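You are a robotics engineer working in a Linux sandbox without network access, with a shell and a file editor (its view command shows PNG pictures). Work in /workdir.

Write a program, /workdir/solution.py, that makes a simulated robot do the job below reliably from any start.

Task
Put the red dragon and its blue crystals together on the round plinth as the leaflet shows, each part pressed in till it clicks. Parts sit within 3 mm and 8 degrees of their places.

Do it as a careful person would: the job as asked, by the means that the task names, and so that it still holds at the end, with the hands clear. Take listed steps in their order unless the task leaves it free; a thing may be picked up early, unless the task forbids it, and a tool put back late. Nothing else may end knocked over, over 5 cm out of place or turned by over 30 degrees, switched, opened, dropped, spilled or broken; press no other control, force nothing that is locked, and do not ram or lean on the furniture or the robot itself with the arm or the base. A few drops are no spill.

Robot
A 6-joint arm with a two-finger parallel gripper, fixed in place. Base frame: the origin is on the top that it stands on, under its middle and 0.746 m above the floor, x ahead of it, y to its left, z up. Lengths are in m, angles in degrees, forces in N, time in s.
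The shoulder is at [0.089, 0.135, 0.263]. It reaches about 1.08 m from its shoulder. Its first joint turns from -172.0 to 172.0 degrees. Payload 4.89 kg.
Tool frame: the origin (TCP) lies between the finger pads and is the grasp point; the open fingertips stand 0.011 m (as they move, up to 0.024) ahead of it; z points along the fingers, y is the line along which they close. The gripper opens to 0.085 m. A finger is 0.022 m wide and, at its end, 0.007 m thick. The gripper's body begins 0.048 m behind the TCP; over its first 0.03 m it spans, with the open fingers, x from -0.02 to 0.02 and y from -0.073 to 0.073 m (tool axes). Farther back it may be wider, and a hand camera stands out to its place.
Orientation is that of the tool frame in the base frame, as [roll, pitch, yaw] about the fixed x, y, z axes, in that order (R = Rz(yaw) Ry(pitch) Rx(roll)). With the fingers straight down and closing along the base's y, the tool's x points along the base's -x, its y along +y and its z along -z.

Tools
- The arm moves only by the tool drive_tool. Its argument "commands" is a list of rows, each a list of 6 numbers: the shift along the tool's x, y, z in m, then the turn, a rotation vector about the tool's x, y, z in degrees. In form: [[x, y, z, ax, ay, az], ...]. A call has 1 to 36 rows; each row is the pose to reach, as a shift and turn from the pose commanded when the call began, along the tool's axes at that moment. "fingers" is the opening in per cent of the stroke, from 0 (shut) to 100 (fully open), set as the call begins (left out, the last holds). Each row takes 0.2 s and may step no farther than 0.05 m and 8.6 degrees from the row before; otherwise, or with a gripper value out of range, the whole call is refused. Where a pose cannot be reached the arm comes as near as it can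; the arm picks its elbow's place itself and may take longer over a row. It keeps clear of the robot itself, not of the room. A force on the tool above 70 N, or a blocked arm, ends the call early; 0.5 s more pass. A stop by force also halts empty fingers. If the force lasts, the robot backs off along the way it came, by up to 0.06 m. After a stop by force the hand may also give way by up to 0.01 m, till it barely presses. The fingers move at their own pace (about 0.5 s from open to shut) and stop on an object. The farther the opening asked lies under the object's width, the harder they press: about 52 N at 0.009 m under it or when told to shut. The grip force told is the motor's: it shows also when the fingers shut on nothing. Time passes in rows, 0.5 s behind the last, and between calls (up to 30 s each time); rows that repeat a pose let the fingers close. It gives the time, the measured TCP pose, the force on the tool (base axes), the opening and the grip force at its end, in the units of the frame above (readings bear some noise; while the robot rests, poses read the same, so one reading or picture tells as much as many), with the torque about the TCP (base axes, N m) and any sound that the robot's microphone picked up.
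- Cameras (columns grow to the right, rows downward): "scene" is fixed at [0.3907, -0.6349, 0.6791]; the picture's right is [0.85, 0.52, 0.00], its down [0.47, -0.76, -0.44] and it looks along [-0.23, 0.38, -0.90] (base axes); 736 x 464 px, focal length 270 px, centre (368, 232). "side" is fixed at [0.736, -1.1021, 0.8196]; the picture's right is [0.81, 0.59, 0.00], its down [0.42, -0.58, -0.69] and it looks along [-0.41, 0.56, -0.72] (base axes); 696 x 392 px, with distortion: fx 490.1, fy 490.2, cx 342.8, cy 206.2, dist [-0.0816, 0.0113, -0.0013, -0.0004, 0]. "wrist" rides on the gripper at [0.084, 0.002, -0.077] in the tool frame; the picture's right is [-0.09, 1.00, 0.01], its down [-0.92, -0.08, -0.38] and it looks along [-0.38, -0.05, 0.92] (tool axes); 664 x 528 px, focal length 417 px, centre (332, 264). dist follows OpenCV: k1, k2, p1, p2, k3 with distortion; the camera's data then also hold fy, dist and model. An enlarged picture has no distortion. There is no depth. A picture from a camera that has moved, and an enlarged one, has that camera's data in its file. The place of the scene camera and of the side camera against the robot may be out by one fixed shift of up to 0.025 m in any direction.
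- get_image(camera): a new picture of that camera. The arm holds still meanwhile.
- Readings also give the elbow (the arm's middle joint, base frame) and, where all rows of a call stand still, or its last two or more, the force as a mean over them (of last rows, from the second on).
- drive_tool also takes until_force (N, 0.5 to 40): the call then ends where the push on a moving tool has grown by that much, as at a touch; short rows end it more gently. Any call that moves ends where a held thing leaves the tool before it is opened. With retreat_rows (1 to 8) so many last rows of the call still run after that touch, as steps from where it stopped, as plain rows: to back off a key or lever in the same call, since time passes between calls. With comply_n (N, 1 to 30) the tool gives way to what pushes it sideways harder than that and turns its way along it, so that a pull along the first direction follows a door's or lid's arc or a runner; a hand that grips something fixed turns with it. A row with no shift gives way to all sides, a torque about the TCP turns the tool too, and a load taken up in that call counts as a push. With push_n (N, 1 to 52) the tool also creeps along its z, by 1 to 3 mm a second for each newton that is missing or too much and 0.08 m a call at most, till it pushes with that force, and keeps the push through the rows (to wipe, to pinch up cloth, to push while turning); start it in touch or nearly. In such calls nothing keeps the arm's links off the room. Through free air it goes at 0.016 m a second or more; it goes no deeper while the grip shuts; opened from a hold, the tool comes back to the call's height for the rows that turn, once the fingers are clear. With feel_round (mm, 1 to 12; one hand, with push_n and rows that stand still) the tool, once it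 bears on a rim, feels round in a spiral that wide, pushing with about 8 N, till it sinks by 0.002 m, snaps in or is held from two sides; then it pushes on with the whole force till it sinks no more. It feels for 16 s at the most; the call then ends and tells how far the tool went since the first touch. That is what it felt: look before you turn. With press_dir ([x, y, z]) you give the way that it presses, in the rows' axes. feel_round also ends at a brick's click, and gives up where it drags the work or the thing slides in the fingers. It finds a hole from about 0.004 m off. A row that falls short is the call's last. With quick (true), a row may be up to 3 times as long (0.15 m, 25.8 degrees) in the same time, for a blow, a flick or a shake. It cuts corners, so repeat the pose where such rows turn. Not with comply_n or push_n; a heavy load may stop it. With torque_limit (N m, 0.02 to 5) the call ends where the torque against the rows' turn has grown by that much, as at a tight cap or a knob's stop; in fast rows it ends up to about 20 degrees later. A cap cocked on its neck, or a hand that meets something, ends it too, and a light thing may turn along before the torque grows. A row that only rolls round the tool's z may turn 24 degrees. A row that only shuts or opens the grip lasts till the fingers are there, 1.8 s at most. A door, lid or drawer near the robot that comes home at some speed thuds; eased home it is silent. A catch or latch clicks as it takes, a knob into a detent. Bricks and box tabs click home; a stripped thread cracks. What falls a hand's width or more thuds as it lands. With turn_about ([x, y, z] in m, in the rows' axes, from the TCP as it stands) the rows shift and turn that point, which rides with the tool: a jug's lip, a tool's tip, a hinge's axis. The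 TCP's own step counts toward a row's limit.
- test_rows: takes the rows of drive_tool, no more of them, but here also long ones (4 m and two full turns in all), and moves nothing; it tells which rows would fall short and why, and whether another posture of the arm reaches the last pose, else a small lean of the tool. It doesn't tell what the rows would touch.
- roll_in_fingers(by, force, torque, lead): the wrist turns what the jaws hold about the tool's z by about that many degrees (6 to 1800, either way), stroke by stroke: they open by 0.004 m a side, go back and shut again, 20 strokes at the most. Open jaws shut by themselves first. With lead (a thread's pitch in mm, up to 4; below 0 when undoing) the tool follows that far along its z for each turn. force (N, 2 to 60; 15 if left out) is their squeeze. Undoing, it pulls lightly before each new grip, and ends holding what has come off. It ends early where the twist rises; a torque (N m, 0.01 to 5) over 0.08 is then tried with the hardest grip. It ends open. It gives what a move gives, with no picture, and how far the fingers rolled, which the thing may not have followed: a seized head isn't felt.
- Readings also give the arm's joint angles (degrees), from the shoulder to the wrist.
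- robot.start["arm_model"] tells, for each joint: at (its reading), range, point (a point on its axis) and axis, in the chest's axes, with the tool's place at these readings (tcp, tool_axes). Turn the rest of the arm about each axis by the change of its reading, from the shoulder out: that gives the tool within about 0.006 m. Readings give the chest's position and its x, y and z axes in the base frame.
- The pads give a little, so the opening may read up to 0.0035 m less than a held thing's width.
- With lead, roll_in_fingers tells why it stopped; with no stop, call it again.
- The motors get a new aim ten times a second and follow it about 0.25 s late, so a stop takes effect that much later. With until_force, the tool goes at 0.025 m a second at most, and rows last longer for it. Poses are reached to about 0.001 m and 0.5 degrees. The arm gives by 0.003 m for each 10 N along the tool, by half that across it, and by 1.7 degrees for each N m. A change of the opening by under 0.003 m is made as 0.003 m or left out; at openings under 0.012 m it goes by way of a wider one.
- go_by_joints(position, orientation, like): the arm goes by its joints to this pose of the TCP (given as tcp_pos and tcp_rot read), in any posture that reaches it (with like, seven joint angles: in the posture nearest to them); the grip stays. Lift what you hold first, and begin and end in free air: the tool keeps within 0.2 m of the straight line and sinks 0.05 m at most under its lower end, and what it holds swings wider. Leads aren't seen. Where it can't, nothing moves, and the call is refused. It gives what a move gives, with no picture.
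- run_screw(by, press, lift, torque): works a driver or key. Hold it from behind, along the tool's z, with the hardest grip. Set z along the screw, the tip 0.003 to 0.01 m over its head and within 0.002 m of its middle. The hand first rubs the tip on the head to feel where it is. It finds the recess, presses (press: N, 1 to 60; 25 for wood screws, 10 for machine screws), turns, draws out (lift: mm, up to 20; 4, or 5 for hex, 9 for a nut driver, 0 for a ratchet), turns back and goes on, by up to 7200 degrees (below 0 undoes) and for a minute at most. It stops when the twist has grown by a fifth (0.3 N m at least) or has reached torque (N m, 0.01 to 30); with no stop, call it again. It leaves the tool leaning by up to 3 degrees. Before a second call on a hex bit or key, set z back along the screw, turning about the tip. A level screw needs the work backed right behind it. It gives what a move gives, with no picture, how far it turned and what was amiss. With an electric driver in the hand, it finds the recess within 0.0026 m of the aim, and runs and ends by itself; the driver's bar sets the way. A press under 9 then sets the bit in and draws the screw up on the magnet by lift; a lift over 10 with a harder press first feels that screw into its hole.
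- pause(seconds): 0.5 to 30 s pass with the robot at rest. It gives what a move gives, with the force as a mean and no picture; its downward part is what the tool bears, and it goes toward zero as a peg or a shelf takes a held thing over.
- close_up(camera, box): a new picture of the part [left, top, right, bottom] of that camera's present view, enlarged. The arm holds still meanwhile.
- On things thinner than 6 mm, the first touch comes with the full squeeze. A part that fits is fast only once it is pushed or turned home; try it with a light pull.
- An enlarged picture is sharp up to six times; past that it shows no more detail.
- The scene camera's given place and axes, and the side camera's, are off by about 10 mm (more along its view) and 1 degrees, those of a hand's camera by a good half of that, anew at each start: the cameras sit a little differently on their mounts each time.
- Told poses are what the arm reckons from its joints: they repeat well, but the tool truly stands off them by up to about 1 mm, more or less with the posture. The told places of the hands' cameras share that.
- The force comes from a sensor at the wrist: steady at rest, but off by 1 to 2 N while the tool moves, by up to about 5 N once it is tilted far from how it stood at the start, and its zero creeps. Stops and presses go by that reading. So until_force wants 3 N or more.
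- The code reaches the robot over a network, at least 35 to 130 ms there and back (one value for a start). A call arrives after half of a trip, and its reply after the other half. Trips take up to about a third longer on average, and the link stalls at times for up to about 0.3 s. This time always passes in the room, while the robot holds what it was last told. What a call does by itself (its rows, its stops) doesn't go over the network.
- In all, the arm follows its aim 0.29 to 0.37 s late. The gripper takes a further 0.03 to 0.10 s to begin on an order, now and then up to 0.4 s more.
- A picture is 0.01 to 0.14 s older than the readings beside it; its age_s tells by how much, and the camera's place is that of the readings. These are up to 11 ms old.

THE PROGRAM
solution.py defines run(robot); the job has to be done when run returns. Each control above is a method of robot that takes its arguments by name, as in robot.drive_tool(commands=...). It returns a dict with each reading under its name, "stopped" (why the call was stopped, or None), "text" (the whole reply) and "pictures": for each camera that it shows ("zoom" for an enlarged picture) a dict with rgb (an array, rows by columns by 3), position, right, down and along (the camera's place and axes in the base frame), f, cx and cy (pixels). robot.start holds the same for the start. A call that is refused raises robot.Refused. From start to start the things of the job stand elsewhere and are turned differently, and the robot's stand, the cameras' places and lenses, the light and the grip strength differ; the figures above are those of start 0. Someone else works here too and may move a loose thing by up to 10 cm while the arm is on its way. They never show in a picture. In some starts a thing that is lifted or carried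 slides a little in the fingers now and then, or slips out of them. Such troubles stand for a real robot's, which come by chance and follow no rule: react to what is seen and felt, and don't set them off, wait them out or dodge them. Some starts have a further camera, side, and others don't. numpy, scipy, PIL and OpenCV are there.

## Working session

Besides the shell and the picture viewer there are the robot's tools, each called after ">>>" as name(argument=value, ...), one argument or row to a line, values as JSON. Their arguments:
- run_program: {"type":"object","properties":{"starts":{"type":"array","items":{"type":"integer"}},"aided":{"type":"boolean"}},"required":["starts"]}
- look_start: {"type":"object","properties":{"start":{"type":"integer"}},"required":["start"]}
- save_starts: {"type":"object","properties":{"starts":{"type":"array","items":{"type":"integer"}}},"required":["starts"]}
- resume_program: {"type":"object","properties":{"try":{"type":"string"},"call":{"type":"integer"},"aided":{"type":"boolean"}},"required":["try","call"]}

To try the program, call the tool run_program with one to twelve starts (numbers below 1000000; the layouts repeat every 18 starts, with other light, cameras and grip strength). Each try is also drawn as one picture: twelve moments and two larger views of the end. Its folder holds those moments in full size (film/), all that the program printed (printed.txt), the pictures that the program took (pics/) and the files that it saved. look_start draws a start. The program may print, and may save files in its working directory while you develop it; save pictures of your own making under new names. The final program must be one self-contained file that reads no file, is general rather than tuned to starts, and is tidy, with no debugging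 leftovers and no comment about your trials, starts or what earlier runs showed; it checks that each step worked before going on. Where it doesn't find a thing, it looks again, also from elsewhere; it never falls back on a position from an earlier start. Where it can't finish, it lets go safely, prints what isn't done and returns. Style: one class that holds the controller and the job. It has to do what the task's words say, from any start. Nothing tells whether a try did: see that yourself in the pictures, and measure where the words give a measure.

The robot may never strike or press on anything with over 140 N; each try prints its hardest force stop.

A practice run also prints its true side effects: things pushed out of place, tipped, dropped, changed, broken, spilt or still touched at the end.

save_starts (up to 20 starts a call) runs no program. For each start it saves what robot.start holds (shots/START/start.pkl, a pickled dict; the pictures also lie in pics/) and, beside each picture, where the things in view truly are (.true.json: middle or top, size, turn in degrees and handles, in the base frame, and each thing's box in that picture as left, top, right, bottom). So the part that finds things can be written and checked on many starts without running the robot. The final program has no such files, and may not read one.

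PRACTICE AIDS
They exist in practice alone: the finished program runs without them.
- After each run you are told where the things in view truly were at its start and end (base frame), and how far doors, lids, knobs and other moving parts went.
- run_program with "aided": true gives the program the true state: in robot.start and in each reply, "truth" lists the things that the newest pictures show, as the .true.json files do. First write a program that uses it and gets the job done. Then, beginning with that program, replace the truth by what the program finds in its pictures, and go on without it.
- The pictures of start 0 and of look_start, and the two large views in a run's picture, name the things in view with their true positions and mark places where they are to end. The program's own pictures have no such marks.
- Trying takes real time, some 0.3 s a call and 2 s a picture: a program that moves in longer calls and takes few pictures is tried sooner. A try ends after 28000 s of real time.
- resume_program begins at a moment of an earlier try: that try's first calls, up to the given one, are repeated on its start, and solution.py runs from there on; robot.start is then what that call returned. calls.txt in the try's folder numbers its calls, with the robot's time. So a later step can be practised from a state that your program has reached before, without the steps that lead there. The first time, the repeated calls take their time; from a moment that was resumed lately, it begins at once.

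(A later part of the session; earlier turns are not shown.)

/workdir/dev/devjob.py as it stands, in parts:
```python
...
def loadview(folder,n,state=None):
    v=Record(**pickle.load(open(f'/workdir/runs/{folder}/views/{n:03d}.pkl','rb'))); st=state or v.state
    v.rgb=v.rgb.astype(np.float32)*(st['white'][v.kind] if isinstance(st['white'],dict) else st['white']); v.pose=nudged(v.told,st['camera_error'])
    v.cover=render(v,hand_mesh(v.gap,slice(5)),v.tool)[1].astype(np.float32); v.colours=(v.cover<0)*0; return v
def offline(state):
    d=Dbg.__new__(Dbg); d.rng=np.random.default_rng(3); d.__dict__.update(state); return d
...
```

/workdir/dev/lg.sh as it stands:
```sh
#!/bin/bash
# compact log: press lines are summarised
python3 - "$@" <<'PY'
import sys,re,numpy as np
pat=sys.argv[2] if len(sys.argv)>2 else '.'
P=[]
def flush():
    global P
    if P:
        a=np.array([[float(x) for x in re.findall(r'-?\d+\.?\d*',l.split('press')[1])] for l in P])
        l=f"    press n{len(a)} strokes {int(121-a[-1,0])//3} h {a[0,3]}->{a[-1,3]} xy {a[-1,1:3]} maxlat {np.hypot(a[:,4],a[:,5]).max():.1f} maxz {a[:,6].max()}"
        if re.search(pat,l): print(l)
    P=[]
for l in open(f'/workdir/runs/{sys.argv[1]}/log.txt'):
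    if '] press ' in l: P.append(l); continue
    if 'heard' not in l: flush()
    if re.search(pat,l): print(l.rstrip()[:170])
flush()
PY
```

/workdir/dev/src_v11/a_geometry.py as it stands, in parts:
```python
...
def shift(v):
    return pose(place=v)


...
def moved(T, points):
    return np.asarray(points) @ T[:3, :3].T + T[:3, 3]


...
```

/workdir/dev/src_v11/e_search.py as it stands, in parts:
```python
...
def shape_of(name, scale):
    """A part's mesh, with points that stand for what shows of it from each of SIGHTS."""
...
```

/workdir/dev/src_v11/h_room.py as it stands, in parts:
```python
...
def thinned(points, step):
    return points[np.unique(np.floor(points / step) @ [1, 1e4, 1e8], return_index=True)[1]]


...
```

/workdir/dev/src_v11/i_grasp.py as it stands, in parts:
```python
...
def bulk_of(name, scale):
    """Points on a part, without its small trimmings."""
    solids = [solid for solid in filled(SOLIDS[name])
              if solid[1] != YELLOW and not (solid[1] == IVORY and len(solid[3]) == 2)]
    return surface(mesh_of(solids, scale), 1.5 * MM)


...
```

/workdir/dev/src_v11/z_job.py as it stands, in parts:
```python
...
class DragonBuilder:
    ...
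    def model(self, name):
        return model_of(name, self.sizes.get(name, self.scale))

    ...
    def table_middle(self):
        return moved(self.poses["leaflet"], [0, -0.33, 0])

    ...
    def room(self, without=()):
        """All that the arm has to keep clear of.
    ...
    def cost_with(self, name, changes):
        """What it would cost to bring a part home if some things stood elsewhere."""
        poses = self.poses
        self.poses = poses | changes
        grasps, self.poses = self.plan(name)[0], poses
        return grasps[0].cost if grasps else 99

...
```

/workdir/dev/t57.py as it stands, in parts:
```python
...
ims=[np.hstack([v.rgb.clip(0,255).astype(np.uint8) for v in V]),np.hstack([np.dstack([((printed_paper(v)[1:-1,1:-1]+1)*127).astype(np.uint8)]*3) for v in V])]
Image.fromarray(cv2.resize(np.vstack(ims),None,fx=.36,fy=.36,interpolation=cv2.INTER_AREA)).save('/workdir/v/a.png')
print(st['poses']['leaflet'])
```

```bash
cd /workdir && cat src/i_grasp.py src/h_room.py
```

```text
# ---------------------------------------------------------------- grasps and regrasps

OPEN = 0.085
PLAY = 8 * MM
STAND_OFF = 0.035


def round_holds(a, b, width, cost, sides=range(0, 180, 20)):
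    """Holds from many sides on the middle of a round limb that runs from a to b."""
    along = unit(np.subtract(b, a))
    across = unit([1, 0, 0] - along * along[0])
    return [(np.add(a, b) / 2, moved(turn(along * k), across), width, cost, False) for k in sides]


# Where a part can be held: middle, closing line, width (mm), cost, and whether the hold can press it home.
PEG_HOLDS = [((0, 0, -7), axis, 7.5, 5, False) for axis in ((1, 0, 0), (0, 1, 0))]
HOLDS = {
    "crystal": [((0, 0, z), axis, 21, cost, True) for axis in ((1, 0, 0), (0, 1, 0)) for z, cost in ((11, 0), (16.5, 0.7))]
               + round_holds((0, 0, 37), (0, 0, 45), 10.5, 3) + [((0, 0, 25), (0, 0, 1), 50, 5, False)],
    "body": [((0, -2.1, 63), (1, 0, 0), 46.5, 0, True)] + [hold for x in BOTH for hold in (
        ((16 * x, -2.1, 67), (0, 1, 0), 16, 1, False), ((17 * x, -2.1, 35.7), (0, 0, 1), 71.4, 1, False),
        ((24 * x, 39, 4.7), (0, 0, 1), 9.5, 4, False))],
    "tail": [((0, 0.5, 7), (1, 0, 0), 20.5, 0, True)] + round_holds((0, 0, 2), (0, 1, 12), 20.5, 1, (-40, -20, 20, 40))
            + round_holds((1, 21, 23.3), (3.5, 35.6, 23.1), 15.4, 0.5, (*range(-90, 61, 15), 84))
            + round_holds((3, 35.6, 23), (9, 49.1, 23.4), 13.4, 3)
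            + round_holds((22.5, 63, 29.5), (36, 67.5, 45), 10, 6.5, (-40, -20, 0))
            + round_holds((9.2, 49.7, 23), (21.4, 62.4, 29.2), 11.4, 12) + PEG_HOLDS,
    "neck": [((0, -8.3, 38), (1, 0, 0), 19.5, 0, True), ((0, -8.3, 38), (0, 1, 0), 19.5, 0.5, True),
             ((0, -4, 21), (1, 0, 0), 21.3, 0.5, True), ((0, -4.6, 23), (0, 1, 0.3), 20.3, 1, True),
             ((0, -2, 18), (0, 0, 1), 56.7, 3, False)]
            + round_holds((0, -3, 18), (0, -6, 28), 21, 4) + PEG_HOLDS,
    "head": [((0, -3.5, 14), (1, 0, 0), 25, 0, True), ((0, -18, 14), (0, 1, -0.1), 58.3, 2, False)]
            + round_holds((0, -22, 16), (0, -40, 14.2), 14, 2) + PEG_HOLDS
            + [hold for x in BOTH for hold in round_holds((8.5 * x, 8, 25), (10.4 * x, 16, 32.7), 5.2, 4)],
}
for wing, x in zip(WINGS, (-1, 1)):
    HOLDS[wing] = [((4.5 * x, 0.8, 39), (0, 1, 0), 13, 0, True), ((10 * x, 0, 62), (0, 1, 0), 12.3, 2, False),
                   ((0, 0, 3), (1, 0, 0), 16, 2, False)] + PEG_HOLDS
    HOLDS[wing] += round_holds((2.8 * x, 0.7, 28), (6.4 * x, 0.8, 48), 13, 2)

# Which way is up, in a part's axes, when it rests on a table.
RESTS = {
    "crystal": [(0, 0, 1), (1, 0, 0), (-1, 0, 0), (0, 1, 0), (0, -1, 0)],
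    "body": [(0, 0, 1), (0.99, 0, -0.15), (-0.99, 0, -0.15)],
    "tail": [(0.96, -0.26, 0.1), (0.77, -0.1, -0.62)],
    "neck": [(0.99, -0.08, -0.09), (-0.99, -0.08, -0.09), (0, -0.96, -0.29)],
    "head": [(0.94, 0.19, 0.27), (-0.94, 0.19, 0.27), (0.97, 0.18, -0.15), (-0.97, 0.18, -0.15)],
    **{wing: [(0.08 * x, -1, -0.04), (-0.16 * x, 0.99, 0)] for wing, x in zip(WINGS, (-1, 1))},
}


@cache
def bulk_of(name, scale):
    """Points on a part, without its small trimmings."""
    solids = [solid for solid in filled(SOLIDS[name])
              if solid[1] != YELLOW and not (solid[1] == IVORY and len(solid[3]) == 2)]
    return surface(mesh_of(solids, scale), 1.5 * MM)


@cache
def grasps_of(name, scale):
    """Every way to hold a part: the tool's pose in the part's axes, the width, the cost and the hold's number."""
    cloud, found = cloud_of(bulk_of(name, scale), 1.5 * MM), []
    on_pad = [(depth, 0) for depth in (2, 3.2, 4.4, 5.5, 6.8, 9, 13)] + [
        (depth, aside * side) for depth, aside in ((2, 8), (3, 4), (5, 6), (7, 4), (10, 7)) for side in BOTH]
    roll, depth, aside = np.array([(np.radians(roll), *place) for roll in range(0, 360, 15) for place in on_pad]).T
    for number, (middle, axis, width, cost, firm) in enumerate(HOLDS[name]):
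        y, width = unit(axis), width * scale * MM
        down = unit(np.cross(y, np.cross(y, [1e-3, 0, 1])))
        z = np.outer(np.cos(roll), down) + np.outer(np.sin(roll), np.cross(y, down))
        T = np.tile(np.eye(4), (len(z), 1, 1))
        T[:, :3, :3] = np.stack([np.cross(y, z), y + 0 * z, z], -1)
        T[:, :3, 3] = (np.multiply(middle, scale) + T[:, :3, 0] * aside[:, None] + z * depth[:, None]) * MM
        T[:, :3, 3] -= z * fingertip(width)
        keep = np.arange(len(T))
        for play, back, least in ((0, 0, -1.6), (PLAY, 0, -0.3), (PLAY, 0.01, 1), (PLAY, 0.025, 1)):
            balls = carried(T[keep] @ shift(-back * UP), hand_balls(width + play))
            keep = keep[distance_to(cloud, balls, 2 * MM) > least * MM]
        cost = cost + 9 * np.exp(-(np.minimum(depth, 11 - abs(aside)) / 4.7) ** 2) + 0.04 * abs(aside)
        # The camera, on the tool's x side, sees little of a part that hangs away from it.
        shown = ((shape_of(name, scale).heart - T[:, :3, 3]) * T[:, :3, 0]).sum(1) / MM
        for side in BOTH:
            blind = firm * np.clip(-0.15 * side * shown - 1.8, 0, 2)
            found += [(T[k] * [side, side, 1, 1], width, cost[k] + blind[k], firm, number) for k in keep]
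    return Record(**dict(zip(("pose", "width", "cost", "firm", "hold"), map(np.array, zip(*found)))))


def hold_costs(room, place, grips, widths, thorough):
    """How awkward it is to hold a part at a place in each way; only thorough costs regard what stands around."""
    T = place @ grips
    slack = joint_room(joints_at(T))
    cost = np.where(slack > 1, (angle(T[:, :3, 2], -UP) / 60) ** 3 + 2 * np.exp(-abs(slack) / 8), np.inf)
    cost[T[:, 2, 2] > 0.1] = np.inf
    for width in np.unique(widths):
        some = np.flatnonzero((widths == width) & (cost < np.inf))
        balls = hand_balls(width + PLAY) + [0, 0, fingertip(width) - fingertip(width + PLAY), 0]
        clear = (T[some, 2, :3] @ balls[:, :3].T - balls[:, 3]).min(1) + T[some, 2, 3] - room.table
        for rise, back in ((0, 0), (0, STAND_OFF), (0.025, 0), (0, 0.015), (0.012, 0)) if thorough else ():
            free = clear > MM
            beside = shift(rise * UP) @ T[some[free]] @ shift(-back * UP)
            clear[free] = np.minimum(clear[free], clearance(room, beside, balls, 8 * MM))
        cost[some] += np.where(clear > MM, 2 * np.exp((1 - np.clip(clear / MM, 1, 8)) / 2), np.inf)
    return cost


def plan_moves(room, grasps, start, places, fit_to_end, doubts):
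    """Find the cheapest chain of grasps and places that takes a part from its start to a place that is a goal.

    Returns each first grasp's total cost, and notes at each place the cost that is left from there."""
    first = hold_costs(room, start, grasps.pose, grasps.width, True) + grasps.cost + doubts
    goals, fees = np.flatnonzero([place.goal for place in places]), np.array([place.fee for place in places])
    if np.isinf(first).all() or not len(goals):
        return first + np.inf
    costs = np.array([hold_costs(room, place.pose, grasps.pose, grasps.width, False) for place in places], np.float32)
    checked = set()
    while True:
        ending = costs[goals] + fees[goals, None]
        holding, target = np.where(fit_to_end, ending.min(0), np.inf), goals[ending.argmin(0)]
        done = np.ones(len(target), bool)
        for _ in range(5):
            taking = costs + (holding + grasps.cost + doubts + 3).astype(np.float32)
            left = taking.min(1) + fees
            putting = costs + left[:, None].astype(np.float32)
            better = putting.min(0) < holding
            holding, target = np.minimum(holding, putting.min(0)), np.where(better, putting.argmin(0), target)
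            done &= ~better
        chain = [(first + holding).argmin()]
        while len(chain) < 6 and not done[chain[-1]]:
            chain.append(taking[target[chain[-1]]].argmin())
        unchecked = set(target[chain]) - checked
        if not unchecked or np.isinf(first + holding).all():
            plan_moves.chain, plan_moves.checked = target[chain], len(checked)  #DEV
            for place, cost in zip(places, left):
                place.left = cost
            return first + holding
        for k in unchecked:
            costs[k] = hold_costs(room, places[k].pose, grasps.pose, grasps.width, True)
        checked |= unchecked
# ---------------------------------------------------------------- keeping clear of things

def thinned(points, step):
    return points[np.unique(np.floor(points / step) @ [1, 1e4, 1e8], return_index=True)[1]]


def surface(mesh, step):
    """Points all over a mesh, about a step apart."""
    corners = mesh.points[mesh.faces]
    areas = length(np.cross(corners[:, 1] - corners[:, 0], corners[:, 2] - corners[:, 0])) / 2
    face = spread(np.ceil(2 * areas / step ** 2))[0]
    shares = np.random.default_rng(2).dirichlet((0.7, 0.7, 0.7), len(face))
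    return thinned(np.r_[mesh.points, np.einsum("nk,nkd->nd", shares, corners[face])], step)


def filled(solids):
    """Solids with their sheets as the fingers meet them: somewhat thicker, and without scallops."""
    for kind, colour, sides, rows in solids:
        if kind == "sheet":
            rows = np.array(rows)[ConvexHull(np.array(rows)[:, ::2]).vertices]
            yield kind, colour, sides, rows + [0, 1.8, 0]
        yield kind, colour, sides, rows


@cache
def model_of(name, scale):
    return Record(mesh=mesh_of(SOLIDS[name], scale),
                  skin=surface(mesh_of(filled(SOLIDS[name]), scale), {"stand": 12, "leaflet": 5}.get(name, 2) * MM))


@cache
def hand_balls(gap):
    """Balls (x, y, z, radius) that fill the hand at an opening."""
    x, z = gap / 2 / MM, fingertip(gap) / MM
    rim = [(y, z - 1) for y in range(-10, 11, 5)] + [(y, z - back) for y in (-10, 10) for back in (6, 12, 20, 30)]
    balls = [[side * (x + out), y, ahead, 1] for side in BOTH for out in (1, 6.5) for y, ahead in rim]
    counts = (5, 4), (6, 2), (5, 4), (4, 2), (3, 2), (2, 3), (4, 1), (3, 1), (5, 1), (3, 2)
    for piece, ((kind, _, sides, rows), (along, across)) in enumerate(zip(hand_solids(gap), counts)):
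        stations = (np.arange(along) + 0.5) / along * (len(rows) - 1)
        for row in np.array([np.interp(stations, range(len(rows)), column) for column in np.transpose(rows)]).T:
            radius = min(row[3:])
            balls += [[side * (row[0] + k * (row[3] - radius)), row[1] + k * (row[-1] - radius), row[2],
                       radius * (1.25 if piece > 2 and kind != "disc" else 1)]
                      for side in sides for k in np.linspace(-1, 1, across)]
    return np.array(balls)[:, [1, 0, 2, 3]] * [-MM, MM, MM, MM]


def arm_balls(joints):
    corners = arm_at(joints)[1]
    aside, link = unit(corners[:, 4] - corners[:, 3]), unit(corners[:, 5] - corners[:, 4])
    centres = [corners[:, int(k)] * (1 - k % 1) + corners[:, int(k) + 1] * (k % 1)
               for k in (0.6, 0.8, 1, 1.5, 2, 2.2, 2.4, 2.6, 2.8, 3, 3.5, 4, 4.5, 5, 5.8)]
    centres = np.stack(centres + [corners[:, 3] - 0.02 * aside, corners[:, 4] - 0.02 * link], 1)
    return np.concatenate([centres, np.full_like(centres[..., :1], 0.068)], -1)


def cloud_of(points, step):
    """Points, with a search tree for exact distances to them and a grid of rough ones."""
    cells = np.round((points - points.min(0)) / step).astype(int)
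    empty = np.ones(cells.max(0) + 1, bool)
    empty[tuple(cells.T)] = False
    return Record(tree=cKDTree(points, balanced_tree=False), corner=points.min(0), step=step,
                  rough=ndimage.distance_transform_edt(empty, step).astype(np.float32))


@lru_cache(3)
def cloud_around(things):
    return cloud_of(np.concatenate([moved(np.reshape(T, (4, 4)), model_of(name, scale).skin)
                                    for name, scale, T in things]), 0.01)


def distance_to(cloud, balls, most):
    """For each set of balls, how far it is from a cloud, up to most."""
    at = (balls[..., :3] - cloud.corner) / cloud.step
    cells = (at + 0.5).astype(int).clip(0, np.array(cloud.rough.shape) - 1)
    at -= cells
    far = np.sqrt(cloud.rough[cells[..., 0], cells[..., 1], cells[..., 2]] ** 2
                  + np.einsum("...i,...i", at, at) * cloud.step ** 2) - balls[..., 3]
    slack, least = 1.4 * cloud.step, far.min(1, keepdims=True)
    close = (far < np.minimum(most, least + slack) + slack) & (least > -slack)
    far[close] = cloud.tree.query(balls[close, :3])[0] - balls[close, 3]
    return np.minimum(far.min(1), most)


def carried(T, balls):
    centres = balls[..., :3] @ T[:, :3, :3].transpose(0, 2, 1) + T[:, None, :3, 3]
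    return np.concatenate([centres, balls[..., 3:] + 0 * centres[..., :1]], -1)


def clearance(room, T, balls, most=0.015, floor=0.0):
    """For tool poses, how far the arm and the balls that ride with the tool are from everything; -1 out of reach."""
    joints, clear = joints_at(T), np.full(len(T), -1.0)
    slack = 3 * MM * joint_room(joints)
    reached = slack > 0
    balls = np.concatenate([carried(T, balls)[reached], arm_balls(joints[reached])], 1)
    above = (balls[..., 2] - balls[..., 3]).min(1) - room.table - (floor + 0 * clear)[reached]
    before = ((room.wall[:3, 3] - balls[..., :3]) @ room.wall[:3, 1] - balls[..., 3]).min(1)
    clear[reached] = np.min([slack[reached], above, before, distance_to(room.cloud, balls, most)], 0)
    return clear


def straight(A, B, step):
    """Tool poses from just after A to B."""
    distance, turned = apart(A, B)
    count = int(max(distance / step, turned / 7)) + 1
    return [shift((B[:3, 3] - A[:3, 3]) * k) @ A @ turn(turn_of(inverse(A) @ B) * k)
            for k in np.arange(1, count + 1) / count]


def sweep(A, B):
    """Close tool poses from A to B: the TCP goes straight and the hand turns as evenly moving joints would turn it."""
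    a, b = joints_at(A), joints_at(B)
    turns = Rotation.from_matrix(arm_at(np.linspace(a, b, 21))[0][:, :3, :3])
    count = int(max(apart(A, B)[0] / 0.013, np.degrees((turns[1:] * turns[:-1].inv()).magnitude().max()) * 8)) + 2
    T = arm_at(np.linspace(a, b, count))[0]
    T[:, :3, 3] = np.linspace(A[:3, 3], B[:3, 3], count)
    return T


def lowered(room, sweeps, passable, rng):
    """Sweeps pressed down and away from the table's edge, so that a part that slips doesn't fall far."""
    def risk(T):
        inside = T[:, :3, 3] @ room.wall[:3, 1] - room.edge
        risks = (T[:, 2, 3] - room.table + 0.03) ** 2 * (1 + np.exp(-inside / 0.07))
        return risks.sum() + risks[-1] + 0.03

    for _ in range(400):
        first, size = rng.integers(len(sweeps)), rng.random()
        some = slice(first, first + rng.integers(1, 4))
        old = np.concatenate(sweeps[some])
        stops = [shift(rng.normal(size=3) * 0.04 * size) @ T @ turn(rng.normal(size=3) * 10 * size)
                 for T in old[np.unique(rng.integers(len(old), size=rng.integers(1, 3)))]]
        if (joint_room(joints_at(np.array(stops))) > 0).all():
            new = list(map(sweep, [old[0], *stops], [*stops, old[-1]]))
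            if sum(map(risk, new)) < 0.98 * sum(map(risk, sweeps[some])) and all(passable(T, 0.018) for T in new):
                sweeps[some] = new
    return sweeps


def route(room, start, goal, balls, rng):
    """Sweeps that lead clear of everything from start to goal, or None."""
    ends = np.array([start, goal])
    if np.isnan(joints_at(ends)).any():
        return None
    at_ends = clearance(room, ends, balls)
    at_ends -= 0.3 * abs(at_ends) + 0.5 * MM

    def free(T, margin=0.012):
        away = T[:, None, :3, 3] - ends[:, :3, 3]
        turned = length((T[:, None, :3, :3] - ends[:, :3, :3]).reshape(-1, 2, 9))
        needed = np.minimum((at_ends + 0.1 * np.maximum(length(away) - 0.04, 0) + 0.01 * turned).min(1), margin)
        floor = np.clip(2 * (length(away[..., :2]).min(1) - 0.04), 0, room.floor)
        return clearance(room, T, balls, margin + MM, floor) >= needed

    def passable(T, margin=0.012):
        return free(T[::5], margin).all() and free(T, margin).all() and abs(np.diff(joints_at(T), axis=0)).max() < 12

    stops = [shift(UP * rise) @ T @ shift(-UP * back) for T in (start, goal) for back in (0, 0.04, 0.08)
             for rise in (0, 0.03, 0.06, 0.1, 0.15, 0.2, 0.3) if rise or back]
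    direct = sweep(start, goal)
    for share, size in zip(rng.uniform(-0.4, 1.4, 90).clip(0, 1), rng.random(90)):
        T = direct[round(share * (len(direct) - 1))]
        stops.append(shift((rng.normal(size=3) * 0.1 + 0.25 * UP * rng.random()) * size) @ T
                     @ turn(rng.normal(size=3) * 20 * size * (0 < share < 1)))
    stops, inward = np.array(stops), room.wall[:3, 1]
    over_table = stops[:, :3, 3] @ inward > min(room.edge, *ends[:, :3, 3] @ inward) - 0.005
    stops = np.r_[ends, stops[over_table & free(stops) & (joint_room(joints_at(stops)) > 0)]]
    joints = joints_at(stops)
    costs = length(stops[:, None, :3, 3] - stops[:, :3, 3]) + length(joints[:, None] - joints) * MM + 0.04
    tested, nearness = {}, np.exp(-costs / 0.2)
    costs *= 1 + room.laden * 6 * (stops[:, None, 2, 3] + stops[:, 2, 3]) ** 2
    while len(tested) < 400:
        before = dijkstra(costs, indices=1, return_predecessors=True)[1]
        if before[0] < 0:
            break
        a, sweeps = 0, []
        while a != 1:
            b = before[a]
            if (a, b) not in tested:
                tested[a, b] = sweep(stops[a], stops[b])
                if not passable(tested[a, b]):
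                    costs[a, b] = costs[b, a] = 0
                    # Sweeps between stops near these two are likely to be blocked as well.
                    alike = np.outer(nearness[a], nearness[b])
                    costs += 0.05 * (alike + alike.T) * (costs > 0)
                    break
            sweeps.append(tested[a, b])
            a = b
        else:
            return lowered(room, sweeps, passable, rng) if room.laden else sweeps
    return None
```

```bash
cd /workdir && sed -n 250,290p src/z_job.py; cat dev/devjob.py; dev/lg.sh 064_start328 | tail -120 | cut -c1-220
```

```text
                T = self.roomy(np.array([self.aimed_at(centre, roll, (lean + (12 - lean) * k, 0), distance + 0.1 * k,
                                                       np.multiply(aside, 1 - k * k)) for k in np.linspace(0, 1, 9)]))
                if len(T) and self.travel(T[0]):
                    views.append(self.look(centre, 0.115))
            if len(views) < 4:
                return False
            self.camera_error, points = camera_error(views, centre)
            for view in views + wide:
                view.pose = nudged(view.told, self.camera_error)
            centre = np.median([spot_plinth(view, centre, 0.2).place for view in views + wide], 0)
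            top = np.median(np.r_[points[length(points - centre) < 0.06, 2], 0.022])
            fit = fit_plinth(views[3:] + views[:3], mesh_of(SOLIDS["plinth"]), np.r_[centre[:2], top - 0.0255],
                             (0.93, 1.0), 4)
            self.log("plinth", len(views), fit.share, fit.pose[:3, 3], fit.size, top, self.camera_error, "spot", centre)  #DEV
            if fit.share > 0.62:
                self.poses["plinth"], self.scale, self.table = fit.pose, fit.size, fit.pose[2, 3]
                self.balance(views, centre)
                return True
            centre = spot_plinth(self.look(), centre, 0.3).place
        return False

    def find_missing(self, views, near=None):
        """Look at every coloured lump that isn't accounted for, in ever more of the table, till no part is missing."""
        places = [moved(self.poses["leaflet"], [x, y, 0]) for y, row in ((-0.33, (-0.25, 0.25, 0, -0.5, 0.5)),
                                                                         (-0.05, (-0.4, 0.4))) for x in row]
        if near is not None:
            places = [near] + sorted(places, key=lambda place: length(place - near))
        for place in [None] * bool(views) + places:
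            if place is not None:
                views = views[-6:] + self.wide_views(place, 2)
            tried = []
            for blue in (False, True):
                while names := [name for name in self.missing() if (name == "crystal") == blue]:
                    lumps = [lump for lump in blobs(self.covered(views), self.table_middle(), 0.7, blue)
                             if all(length(lump.centre - other) > 0.02 for other in tried)]
                    if not lumps or len(tried) > 9:
                        break
                    tried.append(lumps[0].centre)
                    self.identify(lumps[0], names, views)
            if not self.missing():
                return
from data import *
import traceback
class Dbg(DragonBuilder):
    n=0; tag=''
    def read(s,r):
        s.t=r.get('t'); s.reply=r; super().read(r)
    def log(s,*a):
        print(f'[{s.t:.0f}s p{s.n}]',' '.join(' '.join(str(np.round(x,3) if isinstance(x,np.ndarray) else round(float(x),2) if isinstance(x,(float,np.floating)) else x) for x in a).split()),flush=True)
    def note(s,r,o):
        why=r['stopped'] or ' '.join(l for l in r['text'].split('\n') if 'out of reach' in l)
        if why and o.get('until_force',10)>=10: s.log('stopped',r['tcp_pos'],r['tcp_rot'],r['wrist_force'],r['moment'],str(why)[:200])
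        for l in r['text'].split('\n'):
            if 'heard' in l: s.log(l,r['wrist_force'])
    def keep(s,v):
        tr=getattr(s.robot,'truth',None) or []; old=s.__dict__.setdefault('tr',{})
        for t in tr:
            n=t['name']; c=np.array(t['centre']); L=old.setdefault(n,[])
            if not s.held and all(length(c-x)>0.004 for x in L[-(2 if 'wing' in n else 1):]):
                if len(L)>=(2 if 'wing' in n else 1) and not ('wing' in n and any(length(c-x)<0.004 for x in L)): s.log('TRUE',n,L[-1],'->',c,t['yaw'],t.get('tilt'))
                L.append(c)
        v.truth=tr
        os.makedirs('views',exist_ok=True); s.n+=1; v.n=s.n
        pickle.dump(dict(vars(v),rgb=v.rgb.astype(np.uint8),cover=None,colours=None,tag=s.tag,state=s.state()),open(f'views/{s.n:03d}.pkl','wb'))
    def state(s): return {k:v for k,v in vars(s).items() if k not in('robot','lens','reply','log')}
def loadview(folder,n,state=None):
    v=Record(**pickle.load(open(f'/workdir/runs/{folder}/views/{n:03d}.pkl','rb'))); st=state or v.state
    v.rgb=v.rgb.astype(np.float32)*(st['white'][v.kind] if isinstance(st['white'],dict) else st['white']); v.pose=nudged(v.told,st['camera_error'])
    v.cover=render(v,hand_mesh(v.gap,slice(5)),v.tool)[1].astype(np.float32); v.colours=(v.cover<0)*0; return v
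def offline(state):
    d=Dbg.__new__(Dbg); d.rng=np.random.default_rng(3); d.__dict__.update(state); return d
def startno(): return int(os.getcwd().split('start')[-1])
NM={'wing':'right wing','wing2':'left wing'}
def from_db(s):
    D=db(); d=Dbg.__new__(Dbg); d.rng=np.random.default_rng(3); d.t=0; d.scale=D[s,'cal'][1]; d.table=D[s,'plinth'][2,3]; d.sizes={'stand':1.0}; d.mounted=[]; d.held=None; d.failures={n:[] for n in SEATS}; d.gap=0.085
    d.poses={'stand':np.eye(4),**{NM.get(n,n):D[s,n] for n in ['plinth','crystal','body','tail','wing','wing2','neck','head'] if (s,n) in D}}
    yaw=heading(d.poses['left wing'][:3,3]-d.poses['right wing'][:3,3])
    for w,r in zip(WINGS,RACKS): d.poses[r]=level([*d.poses[w][:2,3],d.table],yaw)
    t=tru(s).get('leaflet')
    d.poses['leaflet'],d.sizes['leaflet']=D[s,'leaflet'] if (s,'leaflet') in D else (level(t['centre'][:2]+[d.table],t['yaw']),t['size'][0]/.424) if t else (d.poses[RACKS[0]]@shift([.19,.25,0]),1.0)
    d.footprints=np.array([d.poses[n][:3,3] for n in SEATS if n in d.poses]); return d
class Count:
    def __init__(s,r): s.r=r; s.calls=0; s.truth=None; s.start=r.start; s.Refused=r.Refused
    def __getattr__(s,k):
        def f(**kw):
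            s.calls+=1; r=getattr(s.r,k)(**kw); s.truth=r.get('truth'); return r
        return f
def _cp(s,name):
    pickle.dump(dict(s.state(),lens=s.lens),open(f'state_{name.replace(" ","_")}.pkl','wb')); s.log('=== checkpoint',name,'call',s.robot.calls); s.tag=name
    if name==getattr(s,'stop_at',None): raise RuntimeError('dev stop')
Dbg.checkpoint=_cp
def loadstate(folder,name):
    d=offline(pickle.load(open(f'/workdir/runs/{folder}/state_{name.replace(" ","_")}.pkl','rb'))); d.stop_at=None; d.pressed=[]; d.clicks=len(d.mounted); return d
def resumed(robot,folder,name):
    d=loadstate(folder,name); d.robot=Count(robot); d.read(robot.start); return d
[956s p122] plan left wing inf False () False
[974s p122] drag [0.035 0. 0. ] touch 3.29 [ 2.1 -1. 1.3] tilt 40.0
[978s p122] dragged [34.709 -0.185 3.093] [ 0.1 -0.8 5.2]
[983s p123] plinth check 0.68 doubted []
[991s p125] locate left wing 0.79 [0.001 1.144] up [-0.17 0.99 0. ]
[991s p125] plan left wing inf False () False
[991s p125] plan left wing inf False ['neck'] False
[991s p125] plan left wing inf False ['head'] False
[991s p125] plan left wing inf False ['neck', 'head'] False
[991s p125] plan left wing inf False () False
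[991s p125] plan left wing inf False () False
[991s p125] plan left wing inf False () False
[991s p125] plan left wing inf False () False
[991s p125] plan left wing inf False () False
[1005s p125] drag [-0.035 0. 0. ] touch 2.7 [ 2.4 -0.8 1.9] tilt 40.0
[1009s p125] dragged [-34.152 -0.648 2.701] [ 4.1 -1.5 4.3]
[1014s p126] plinth check 0.71 doubted []
[1023s p128] locate left wing 0.79 [0.001 0.227] up [-0.17 0.99 0. ]
[1023s p128] plan left wing inf False () False
[1023s p128] plan left wing inf False ['neck'] False
[1023s p128] plan left wing inf False ['head'] False
[1023s p128] plan left wing inf False ['neck', 'head'] False
[1023s p128] plan left wing inf False () False
[1023s p128] plan left wing inf False () False
[1023s p128] plan left wing inf False () False
[1023s p128] plan left wing inf False () False
[1023s p128] plan left wing inf False () False
[1023s p128] plan left wing inf False () False
[1023s p128] plan left wing inf False () False
[1023s p128] plan left wing inf False () False
[1041s p128] drag [0.035 0. 0. ] touch 3.61 [ 2.2 -0.7 1.7] tilt 40.0
[1046s p128] dragged [33.973 -0.461 3.312] [-0.8 -0.4 8.5]
[1050s p129] plinth check 0.72 doubted []
[1058s p131] locate left wing 0.8 [0. 0.236] up [-0.17 0.99 0.01]
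[1058s p131] plan left wing inf False () False
[1058s p131] plan left wing inf False ['neck'] False
[1058s p131] plan left wing inf False ['head'] False
[1058s p131] plan left wing inf False ['neck', 'head'] False
[1058s p131] plan left wing inf False () False
[1058s p131] plan left wing inf False () False
[1058s p131] plan left wing inf False () False
[1058s p131] plan left wing inf False () False
[1058s p131] plan left wing inf False () False
[1072s p131] drag [-0.09 0. 0. ] touch 2.95 [ 2.9 -1.4 2.3] tilt 40.0
[1077s p131] dragged [-89.362 -0.393 2.948] [ 5. -0.5 7.8]
[1081s p131] TRUE dragon wing [-0.006 -0.544 0.125] -> [ 0.016 -0.295 -0.001] 118.0 90
[1081s p132] plinth check 0.6 doubted []
[1089s p134] locate left wing 0.8 [0.001 0.738] up [-0.17 0.99 0.01]
[1089s p134] plan left wing inf False () False
[1089s p134] plan left wing inf False ['neck'] False
[1089s p134] plan left wing inf False ['head'] False
[1089s p134] plan left wing inf False ['neck', 'head'] False
[1089s p134] plan left wing inf False () False
[1089s p134] plan left wing inf False () False
[1089s p134] plan left wing inf False () False
[1089s p134] plan left wing inf False () False
[1089s p134] plan left wing inf False () False
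[1089s p134] plan left wing inf False () False
[1089s p134] plan left wing inf False () False
[1089s p134] plan left wing inf False () False
[1089s p134] plan left wing inf False () False
[1089s p134] plan left wing inf False () False
[1089s p134] plan left wing inf False () False
[1089s p134] plan left wing inf False () False
[1102s p134] drag [-0.018 -0.03 0. ] touch 3.91 [ 2.6 -0.9 1.7] tilt 40.0
[1107s p134] dragged [-17.027 -30.045 3.908] [4.1 2.3 7.6]
[1111s p134] TRUE dragon wing [ 0.016 -0.295 -0.001] -> [-0.001 -0.326 -0.001] 118.0 90
[1111s p135] plinth check 0.55 doubted []
[1118s p137] locate left wing 0.8 [0.001 0.456] up [-0.16 0.99 0.01]
[1118s p137] plan left wing inf False () False
[1118s p137] plan left wing inf False ['neck'] False
[1118s p137] plan left wing inf False ['head'] False
[1118s p137] plan left wing inf False ['neck', 'head'] False
[1118s p137] plan left wing inf False () False
[1118s p137] plan left wing inf False () False
[1118s p137] plan left wing inf False () False
[1118s p137] plan left wing inf False () False
[1118s p137] plan left wing inf False () False
[1118s p137] plan left wing inf False () False
[1118s p137] plan left wing inf False () False
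[1118s p137] plan left wing inf False () False
[1118s p137] plan left wing inf False () False
[1118s p137] plan left wing inf False () False
[1131s p137] drag [-0.045 -0.078 0. ] touch 1.44 [ 2.3 -1.1 1.4] tilt 32.0
[1136s p137] dragged [-44.234 -77.912 0.938] [3.3 2. 6.4]
[1141s p137] TRUE dragon wing [-0.006 -0.544 0.125] -> [-0.046 -0.404 -0.001] 118.0 90
[1141s p138] plinth check 0.64 doubted []
[1148s p140] locate left wing 0.81 [0.001 0.379] up [-0.17 0.99 0. ]
[1148s p140] plan left wing inf False () False
[1148s p140] plan left wing inf False ['neck'] False
[1148s p140] plan left wing inf False ['head'] False
[1148s p140] plan left wing inf False ['neck', 'head'] False
[1148s p140] plan left wing inf False () False
[1148s p140] plan left wing inf False () False
[1148s p140] plan left wing inf False () False
[1148s p140] plan left wing inf False () False
[1148s p140] plan left wing inf False () False
[1148s p140] plan left wing inf False () False
[1148s p140] plan left wing inf False () False
[1148s p140] plan left wing inf False () False
[1148s p140] plan left wing inf False () False
[1162s p140] drag [-0. -0.035 0. ] touch 3.05 [ 2.3 -1. 0.8] tilt 32.0
[1167s p140] dragged [ -0.293 -34.864 2.75 ] [2.2 1.5 5.8]
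[1172s p140] TRUE dragon wing [-0.046 -0.404 -0.001] -> [-0.046 -0.439 -0.001] 118.0 90
[1172s p141] plinth check 0.78 doubted []
[1180s p143] locate left wing 0.81 [0.001 0.314] up [-0.16 0.99 0.01]
[1180s p143] plan left wing inf False () False
[1180s p143] plan left wing inf False ['neck'] False
[1180s p143] plan left wing inf False ['head'] False
[1180s p143] plan left wing inf False ['neck', 'head'] False
[1180s p143] plan left wing inf False () False
[1180s p143] plan left wing inf False () False
[1180s p143] plan left wing inf False () False
[1180s p143] plan left wing inf False () False
[1180s p143] plan left wing inf False () False
[1180s p143] plan left wing inf False () False
[1180s p143] plan left wing inf False () False
[1194s p143] drag [0.018 0.03 0. ] touch 2.24 [ 2.8 -1.2 0.6] tilt 32.0
[1198s p143] dragged [16.833 29.548 2.343] [ 1.7 -4. 5.8]
Stopped: a part didn't click home. Not mounted: left wing, neck, head.
```

```bash
cd /workdir && ls runs/064_start328 runs/064_start328/film; ls runs | tail -30; du -sh runs
```

```text
runs/064_start328:
calls.txt
film
film.png
log.txt
printed.txt
solution.py
state_body.pkl
state_crystal.pkl
state_left_wing.pkl
state_right_wing.pkl
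state_tail.pkl
views

runs/064_start328/film:
00_0s.png
01_37s.png
02_89s.png
03_137s.png
04_190s.png
05_269s.png
06_423s.png
07_583s.png
08_728s.png
09_854s.png
10_1054s.png
11_1202s.png
054_start327
054_start328
054_start329
054_start330
054_start331
054_start332
056_start333
056_start334
056_start335
056_start336
056_start337
056_start338
056_start339
056_start340
056_start341
056_start342
056_start343
056_start344
064_start313
064_start324
064_start328
064_start336
064_start338
064_start345
064_start346
064_start347
064_start348
064_start349
064_start350
064_start354
3.2G	runs
```

View /workdir/runs/064_start328/film.png

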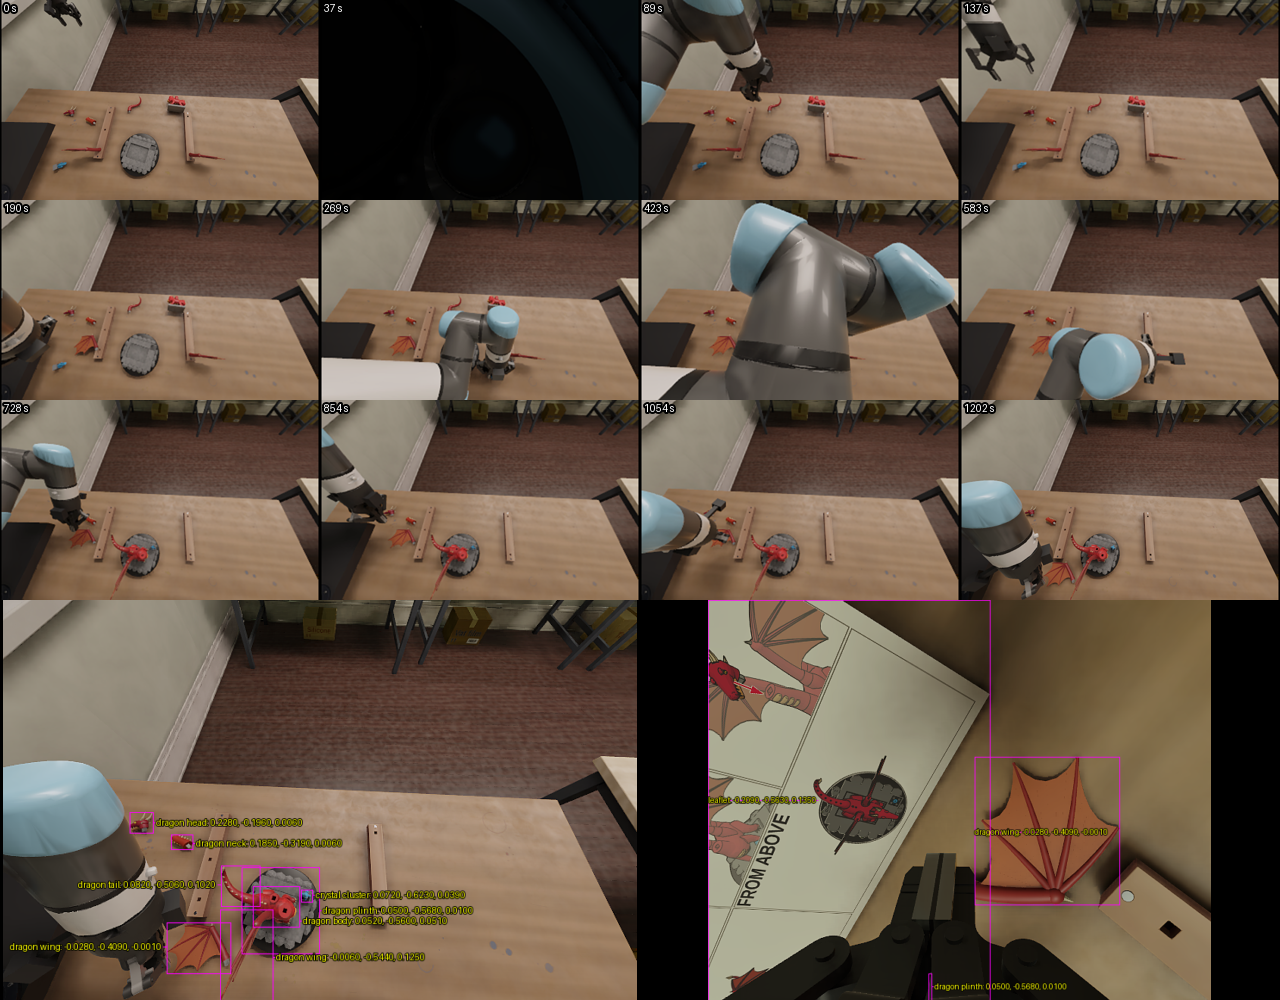

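```bash
cd /workdir && dev/lg.sh 064_start328 | grep -v "inf False" | sed -n '/checkpoint crystal/,/checkpoint body/p' | cut -c1-220; echo ......;  dev/lg.sh 064_start328 | grep -v "inf False" | sed -n '/checkpoint left wing/,$p' | head -60 | cut -c1-220
```

```text
[145s p30] === checkpoint crystal call 96
[161s p33] locate crystal 0.96 [0. 0.218] up [ 1. -0. 0.01]
[161s p33] plan crystal 14.04 ['table', 'plinth'] ['left wing'] False
[161s p33] plan left wing 5.8 ['left rack'] () True
[175s p33] grasp 0 z [ 0.71 0. -0.71] tilt 43.0
[175s p34] pregrasp 0.9 [0. 0.3 0.4]
[179s p34] gripped 12.5 12.0 [ 1.7 -0.2 4.1]
[181s p34] stopped [0.0601, -0.3986, 0.088] [178.4, -43.0, 87.7] [-0.9, 0.4, 3.0] [-0.27, -0.05, -0.17] stopped in row 5: the held thing left the tool; the commanded pose
[182s p34] SETBACK the left wing slipped out of the fingers
[188s p34] TRUE dragon wing [ 0.061 -0.349 0.062] -> [ 0.078 -0.328 0.01 ] 123.0 102
[195s p37] locate crystal 0.97 [0. 0.136] up [ 1. -0. 0.01]
[195s p37] plan crystal 14.01 ['table', 'plinth'] () False
[210s p37] grasp 3 z [-0.5 0. -0.87] tilt 60.0
[210s p38] pregrasp 0.95 [-0.2 0.4 0.4]
[214s p38] SETBACK the fingers didn't get hold of the crystal
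[217s p38] TRUE dragon wing [ 0.045 -0.827 0.062] -> [ 0.076 -0.314 0.007] 123.0 99
[223s p41] locate crystal 0.97 [0. 0.092] up [ 1. -0. 0.01]
[223s p41] plan crystal 17.4 ['table', 'plinth'] () False
[236s p41] grasp 3 z [-0.5 0. -0.87] tilt 59.0
[236s p42] pregrasp 0.92 [-0.3 0.2 0.3]
[240s p42] gripped 19.5 19.38 [ 1.8 -0.8 3.9]
[243s p43] in hand 0.88 [ 0.1 -0.2 -0.6] [-0.3 0.1 0.6] gap 19.5
[256s p43] carried to table 8.81 up [0. 0. 1.] tilt 30.0
[258s p44] in hand 0.82 [-0.1 0.5 -0. ] [ 0.4 -0.4 -0.5] gap 19.5
    press n6 strokes 0 h -0.3->-0.3 xy [ 0.5 -0.5] maxlat 1.4 maxz 4.9
[274s p44] TRUE crystal cluster [ 0.002 -0.25 0.007] -> [-0.028 -0.706 0.02 ] 0.0 0
[274s p44] TRUE dragon wing [ 0.076 -0.314 0.007] -> [ 0.076 -0.311 -0.001] 121.0 90
[274s p45] plinth check 0.84 doubted []
[283s p47] locate crystal 0.97 [0.001 0.396] up [0. 0. 1.]
[283s p47] plan crystal 3.94 ['plinth'] () False
[292s p47] grasp 1 z [ 0. 0. -1.] tilt 0.0
[292s p48] pregrasp 0.94 [-0.4 -0.3 -0. ]
[297s p48] gripped 19.5 19.38 [ 0.7 -0.3 0.4]
[300s p49] in hand 0.96 [ 0.3 0.1 -0.2] [-0.2 -0.1 0.4] gap 19.5
[309s p49] carried to plinth 0.91 up [0. 0. 1.] tilt 0.0
[310s p50] in hand 0.95 [0.1 0. 0.1] [ 0.1 0.1 -0. ] gap 19.5
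[310s p50] aim 0.79 [-0. -0.2 -0. ] -0.06
[322s p50] heard: snap [3.2, 2.7, 25.5]
    press n9 strokes 0 h 1.2->-0.2 xy [ 0.  -0.3] maxlat 4.2 maxz 25.5
[334s p50] TRUE crystal cluster [-0.028 -0.706 0.02 ] -> [ 0.072 -0.621 0.039] -105.0 0
[338s p52] locate crystal 0.97 [0.001 0.112] up [-0. -0. 1.]
[338s p52] plinth after 0.73 [0.2 0.1 0.1]
[338s p52] SEATED crystal 1 [-0.1 -0.2 0.3] [ -0. 0.2 -89.8]
[338s p52] === checkpoint body call 223
......
[637s p87] === checkpoint left wing call 434
[655s p91] try left wing 0.8 [ 0.091 -0.333 0.006] 175 0.05 0.03
[665s p93] locate left wing 0.8 [0.001 0.17 ] up [-0.16 0.99 0.01]
[678s p93] drag [0.03 0.017 0. ] touch 1.13 [ 1.7 -1.3 1.3] tilt 32.0
[683s p93] dragged [29.348 16.326 1.029] [-0.7 -2.1 7.1]
[688s p93] TRUE dragon wing [ 0.076 -0.311 -0.001] -> [ 0.105 -0.294 -0.001] 121.0 90
[688s p94] plinth check 0.0 doubted []
[708s p99] plinth again 0.62 [ 0.05 -0.568 -0.005]
[721s p101] locate left wing 0.8 [0.001 0.051] up [-0.16 0.99 0.01]
[734s p101] drag [-0.035 0. 0. ] touch 2.5 [ 2.1 -0.9 1.8] tilt 40.0
[739s p101] dragged [-34.616 -0.337 2.605] [ 3.3 -1.3 4.1]
[743s p101] TRUE dragon wing [-0.006 -0.544 0.125] -> [ 0.071 -0.294 -0.001] 121.0 90
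[752s p104] locate left wing 0.78 [0.001 0.222] up [-0.17 0.99 0.01]
[768s p104] drag [-0.035 0. 0. ] touch 3.13 [ 2.2 -0.7 1.1] tilt 40.0
[772s p104] dragged [-34.321 0.016 3.229] [ 3.4 -0.9 4.6]
[777s p104] TRUE dragon wing [ 0.071 -0.294 -0.001] -> [ 0.036 -0.293 -0.001] 121.0 90
[777s p105] plinth check 0.6 doubted []
[785s p107] locate left wing 0.77 [0.001 0.519] up [-0.17 0.98 0. ]
[801s p107] drag [0.035 0. 0. ] touch 3.29 [ 1.9 -0.7 1.8] tilt 40.0
[806s p107] dragged [34.831 -0.636 3.092] [-0.1 -0.4 4.3]
[810s p108] plinth check 0.62 doubted []
[820s p110] locate left wing 0.79 [0.001 1.319] up [-0.17 0.99 0. ]
[839s p110] drag [0.035 0. 0. ] touch 3.63 [ 2. -1.1 2.4] tilt 40.0
[843s p110] dragged [34.416 0.492 3.234] [-0.5 -0.8 5.1]
[848s p111] plinth check 0.71 doubted []
[855s p113] locate left wing 0.79 [0.001 0.496] up [-0.16 0.99 0. ]
[869s p113] drag [-0.035 0. 0. ] touch 2.77 [ 1.8 -0.5 1.7] tilt 40.0
[874s p113] dragged [-34.483 -0.324 2.97 ] [ 5.3 -0.6 6.8]
[878s p114] plinth check 0.66 doubted []
[888s p116] locate left wing 0.78 [0.001 0.213] up [-0.17 0.99 0. ]
[906s p116] drag [0.035 0. 0. ] touch 3.28 [ 2.3 -0.3 1.4] tilt 40.0
[911s p116] dragged [34.37 0.066 3.378] [-0.1 -0.8 5.2]
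[915s p117] plinth check 0.71 doubted []
[923s p119] locate left wing 0.79 [0.001 0.459] up [-0.17 0.99 0. ]
[937s p119] drag [-0.035 0. 0. ] touch 2.97 [ 2.1 -0.1 1.6] tilt 40.0
[942s p119] dragged [-34.231 -0.764 2.769] [ 4.9 -0.7 6.9]
[946s p120] plinth check 0.65 doubted []
[956s p122] locate left wing 0.78 [0.001 0.192] up [-0.17 0.99 0. ]
[974s p122] drag [0.035 0. 0. ] touch 3.29 [ 2.1 -1. 1.3] tilt 40.0
[978s p122] dragged [34.709 -0.185 3.093] [ 0.1 -0.8 5.2]
[983s p123] plinth check 0.68 doubted []
[991s p125] locate left wing 0.79 [0.001 1.144] up [-0.17 0.99 0. ]
[1005s p125] drag [-0.035 0. 0. ] touch 2.7 [ 2.4 -0.8 1.9] tilt 40.0
[1009s p125] dragged [-34.152 -0.648 2.701] [ 4.1 -1.5 4.3]
[1014s p126] plinth check 0.71 doubted []
[1023s p128] locate left wing 0.79 [0.001 0.227] up [-0.17 0.99 0. ]
[1041s p128] drag [0.035 0. 0. ] touch 3.61 [ 2.2 -0.7 1.7] tilt 40.0
[1046s p128] dragged [33.973 -0.461 3.312] [-0.8 -0.4 8.5]
[1050s p129] plinth check 0.72 doubted []
[1058s p131] locate left wing 0.8 [0. 0.236] up [-0.17 0.99 0.01]
[1072s p131] drag [-0.09 0. 0. ] touch 2.95 [ 2.9 -1.4 2.3] tilt 40.0
[1077s p131] dragged [-89.362 -0.393 2.948] [ 5. -0.5 7.8]
[1081s p131] TRUE dragon wing [-0.006 -0.544 0.125] -> [ 0.016 -0.295 -0.001] 118.0 90
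[1081s p132] plinth check 0.6 doubted []
[1089s p134] locate left wing 0.8 [0.001 0.738] up [-0.17 0.99 0.01]
[1102s p134] drag [-0.018 -0.03 0. ] touch 3.91 [ 2.6 -0.9 1.7] tilt 40.0
[1107s p134] dragged [-17.027 -30.045 3.908] [4.1 2.3 7.6]
[1111s p134] TRUE dragon wing [ 0.016 -0.295 -0.001] -> [-0.001 -0.326 -0.001] 118.0 90
[1111s p135] plinth check 0.55 doubted []
[1118s p137] locate left wing 0.8 [0.001 0.456] up [-0.16 0.99 0.01]
```

```bash
cd /workdir/dev && cat > t63.py <<'EOF'
from devjob import *
import time, matplotlib
EOF
python3 t63.py; cat data.py | head -30; ls /workdir/runs/064_start328/views | tail -3
```

```text
from spec import *
import functools
S6=[1, 2, 3, 5, 6, 7, 8, 9, 11, 12, 15, 16]; S7=[4,10,13,14,17,18]; STARTS=S7+S6
def folder(s): return f'/workdir/runs/{"006" if s in S6 else "007" if s in S7 else "005"}_start{s}'
@functools.lru_cache(2)
def pics(s): return pickle.load(open(folder(s)+'/pics.pkl','rb'))
def tru(s): return pickle.load(open(folder(s or 18)+'/truth.pkl','rb'))
def db(): return pickle.load(open('/workdir/dev/db.pkl','rb')) if os.path.exists('/workdir/dev/db.pkl') else {}
def savedb(new):
    D=db(); D.update(new); pickle.dump(D,open('/workdir/dev/db.pkl','wb'))
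def getviews(s,tags,D=None):
    D=D or db(); fix,sc,wb=D.get((s,'cal'),(np.zeros(6),1,np.ones(3)))
    V=[mkview(p,nudged(np.eye(4),fix)) for p in pics(s) if p['tag'] in tags]
    for v in V: v.rgb*=wb.astype(np.float32)
    return V
141.pkl
142.pkl
143.pklTraceback (most recent call last):
  File "/workdir/dev/t63.py", line 2, in <module>
    import time, matplotlib
ModuleNotFoundError: No module named 'matplotlib'
```

```bash
cd /workdir/dev && cat > t63.py <<'EOF'
from devjob import *
import time
v=loadview('064_start328',93); d=offline(v.state); d.log=lambda *a:None
name='left wing'; T=d.poses[name]; sh=shape_of(name,d.scale); heart=moved(T,sh.heart)
print({k:np.round(T_[:3,3],3) for k,T_ in d.poses.items()}, heart, d.table_middle())
S=1000; im=np.full((1100,1000,3),255,np.uint8)
def px(p): return np.c_[(p[...,0]+0.4)*S,(0.1-p[...,1])*S].astype(int)
for n,T_ in d.poses.items():
    P=moved(T_,d.model(n).skin)
    for (x,y),z in zip(px(P),P[:,2]):
        cv2.circle(im,(int(x),int(y)),1,(0,0,255) if n==name else (0,int(np.clip(255-z*1000,0,200)),0),-1)
t=time.time(); room=d.room([name]); pts=moved(T,thinned(bulk_of(name,d.scale),3*MM))
for x in np.arange(-0.15,0.45,0.04):
    for y in np.arange(-0.7,-0.1,0.04):
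        w=np.array([x,y,heart[2]])-heart
        if room.cloud.tree.query(pts+w)[0].min()<2*MM: continue
        c=d.cost_with(name,{name:shift(w)@T})
        cv2.putText(im,str(int(c)) if c<99 else '.',tuple(map(int,px(np.array([x,y]))[0])),0,0.45,(255,0,0),1)
print(time.time()-t)
cv2.imwrite('/workdir/v/a.png',im)
EOF
python3 t63.py
```

```text
{'stand': array([0., 0., 0.]), 'leaflet': array([-0.208, -0.566,  0.001]), 'plinth': array([ 0.05 , -0.568, -0.005]), 'left rack': array([ 0.06 , -0.398, -0.005]), 'right rack': array([ 0.049, -0.778, -0.006]), 'neck': array([ 0.178, -0.333,  0.007]), 'head': array([ 0.218, -0.211,  0.004]), 'crystal': array([ 0.072, -0.622,  0.014]), 'body': array([ 0.052, -0.56 ,  0.014]), 'tail': array([ 0.06 , -0.528,  0.07 ]), 'right wing': array([ 0.038, -0.559,  0.08 ]), 'left wing': array([ 0.064, -0.373,  0.003])} [ 0.0821 -0.3151  0.0011] [ 0.1223 -0.566   0.0007]
96.1923496723175
```

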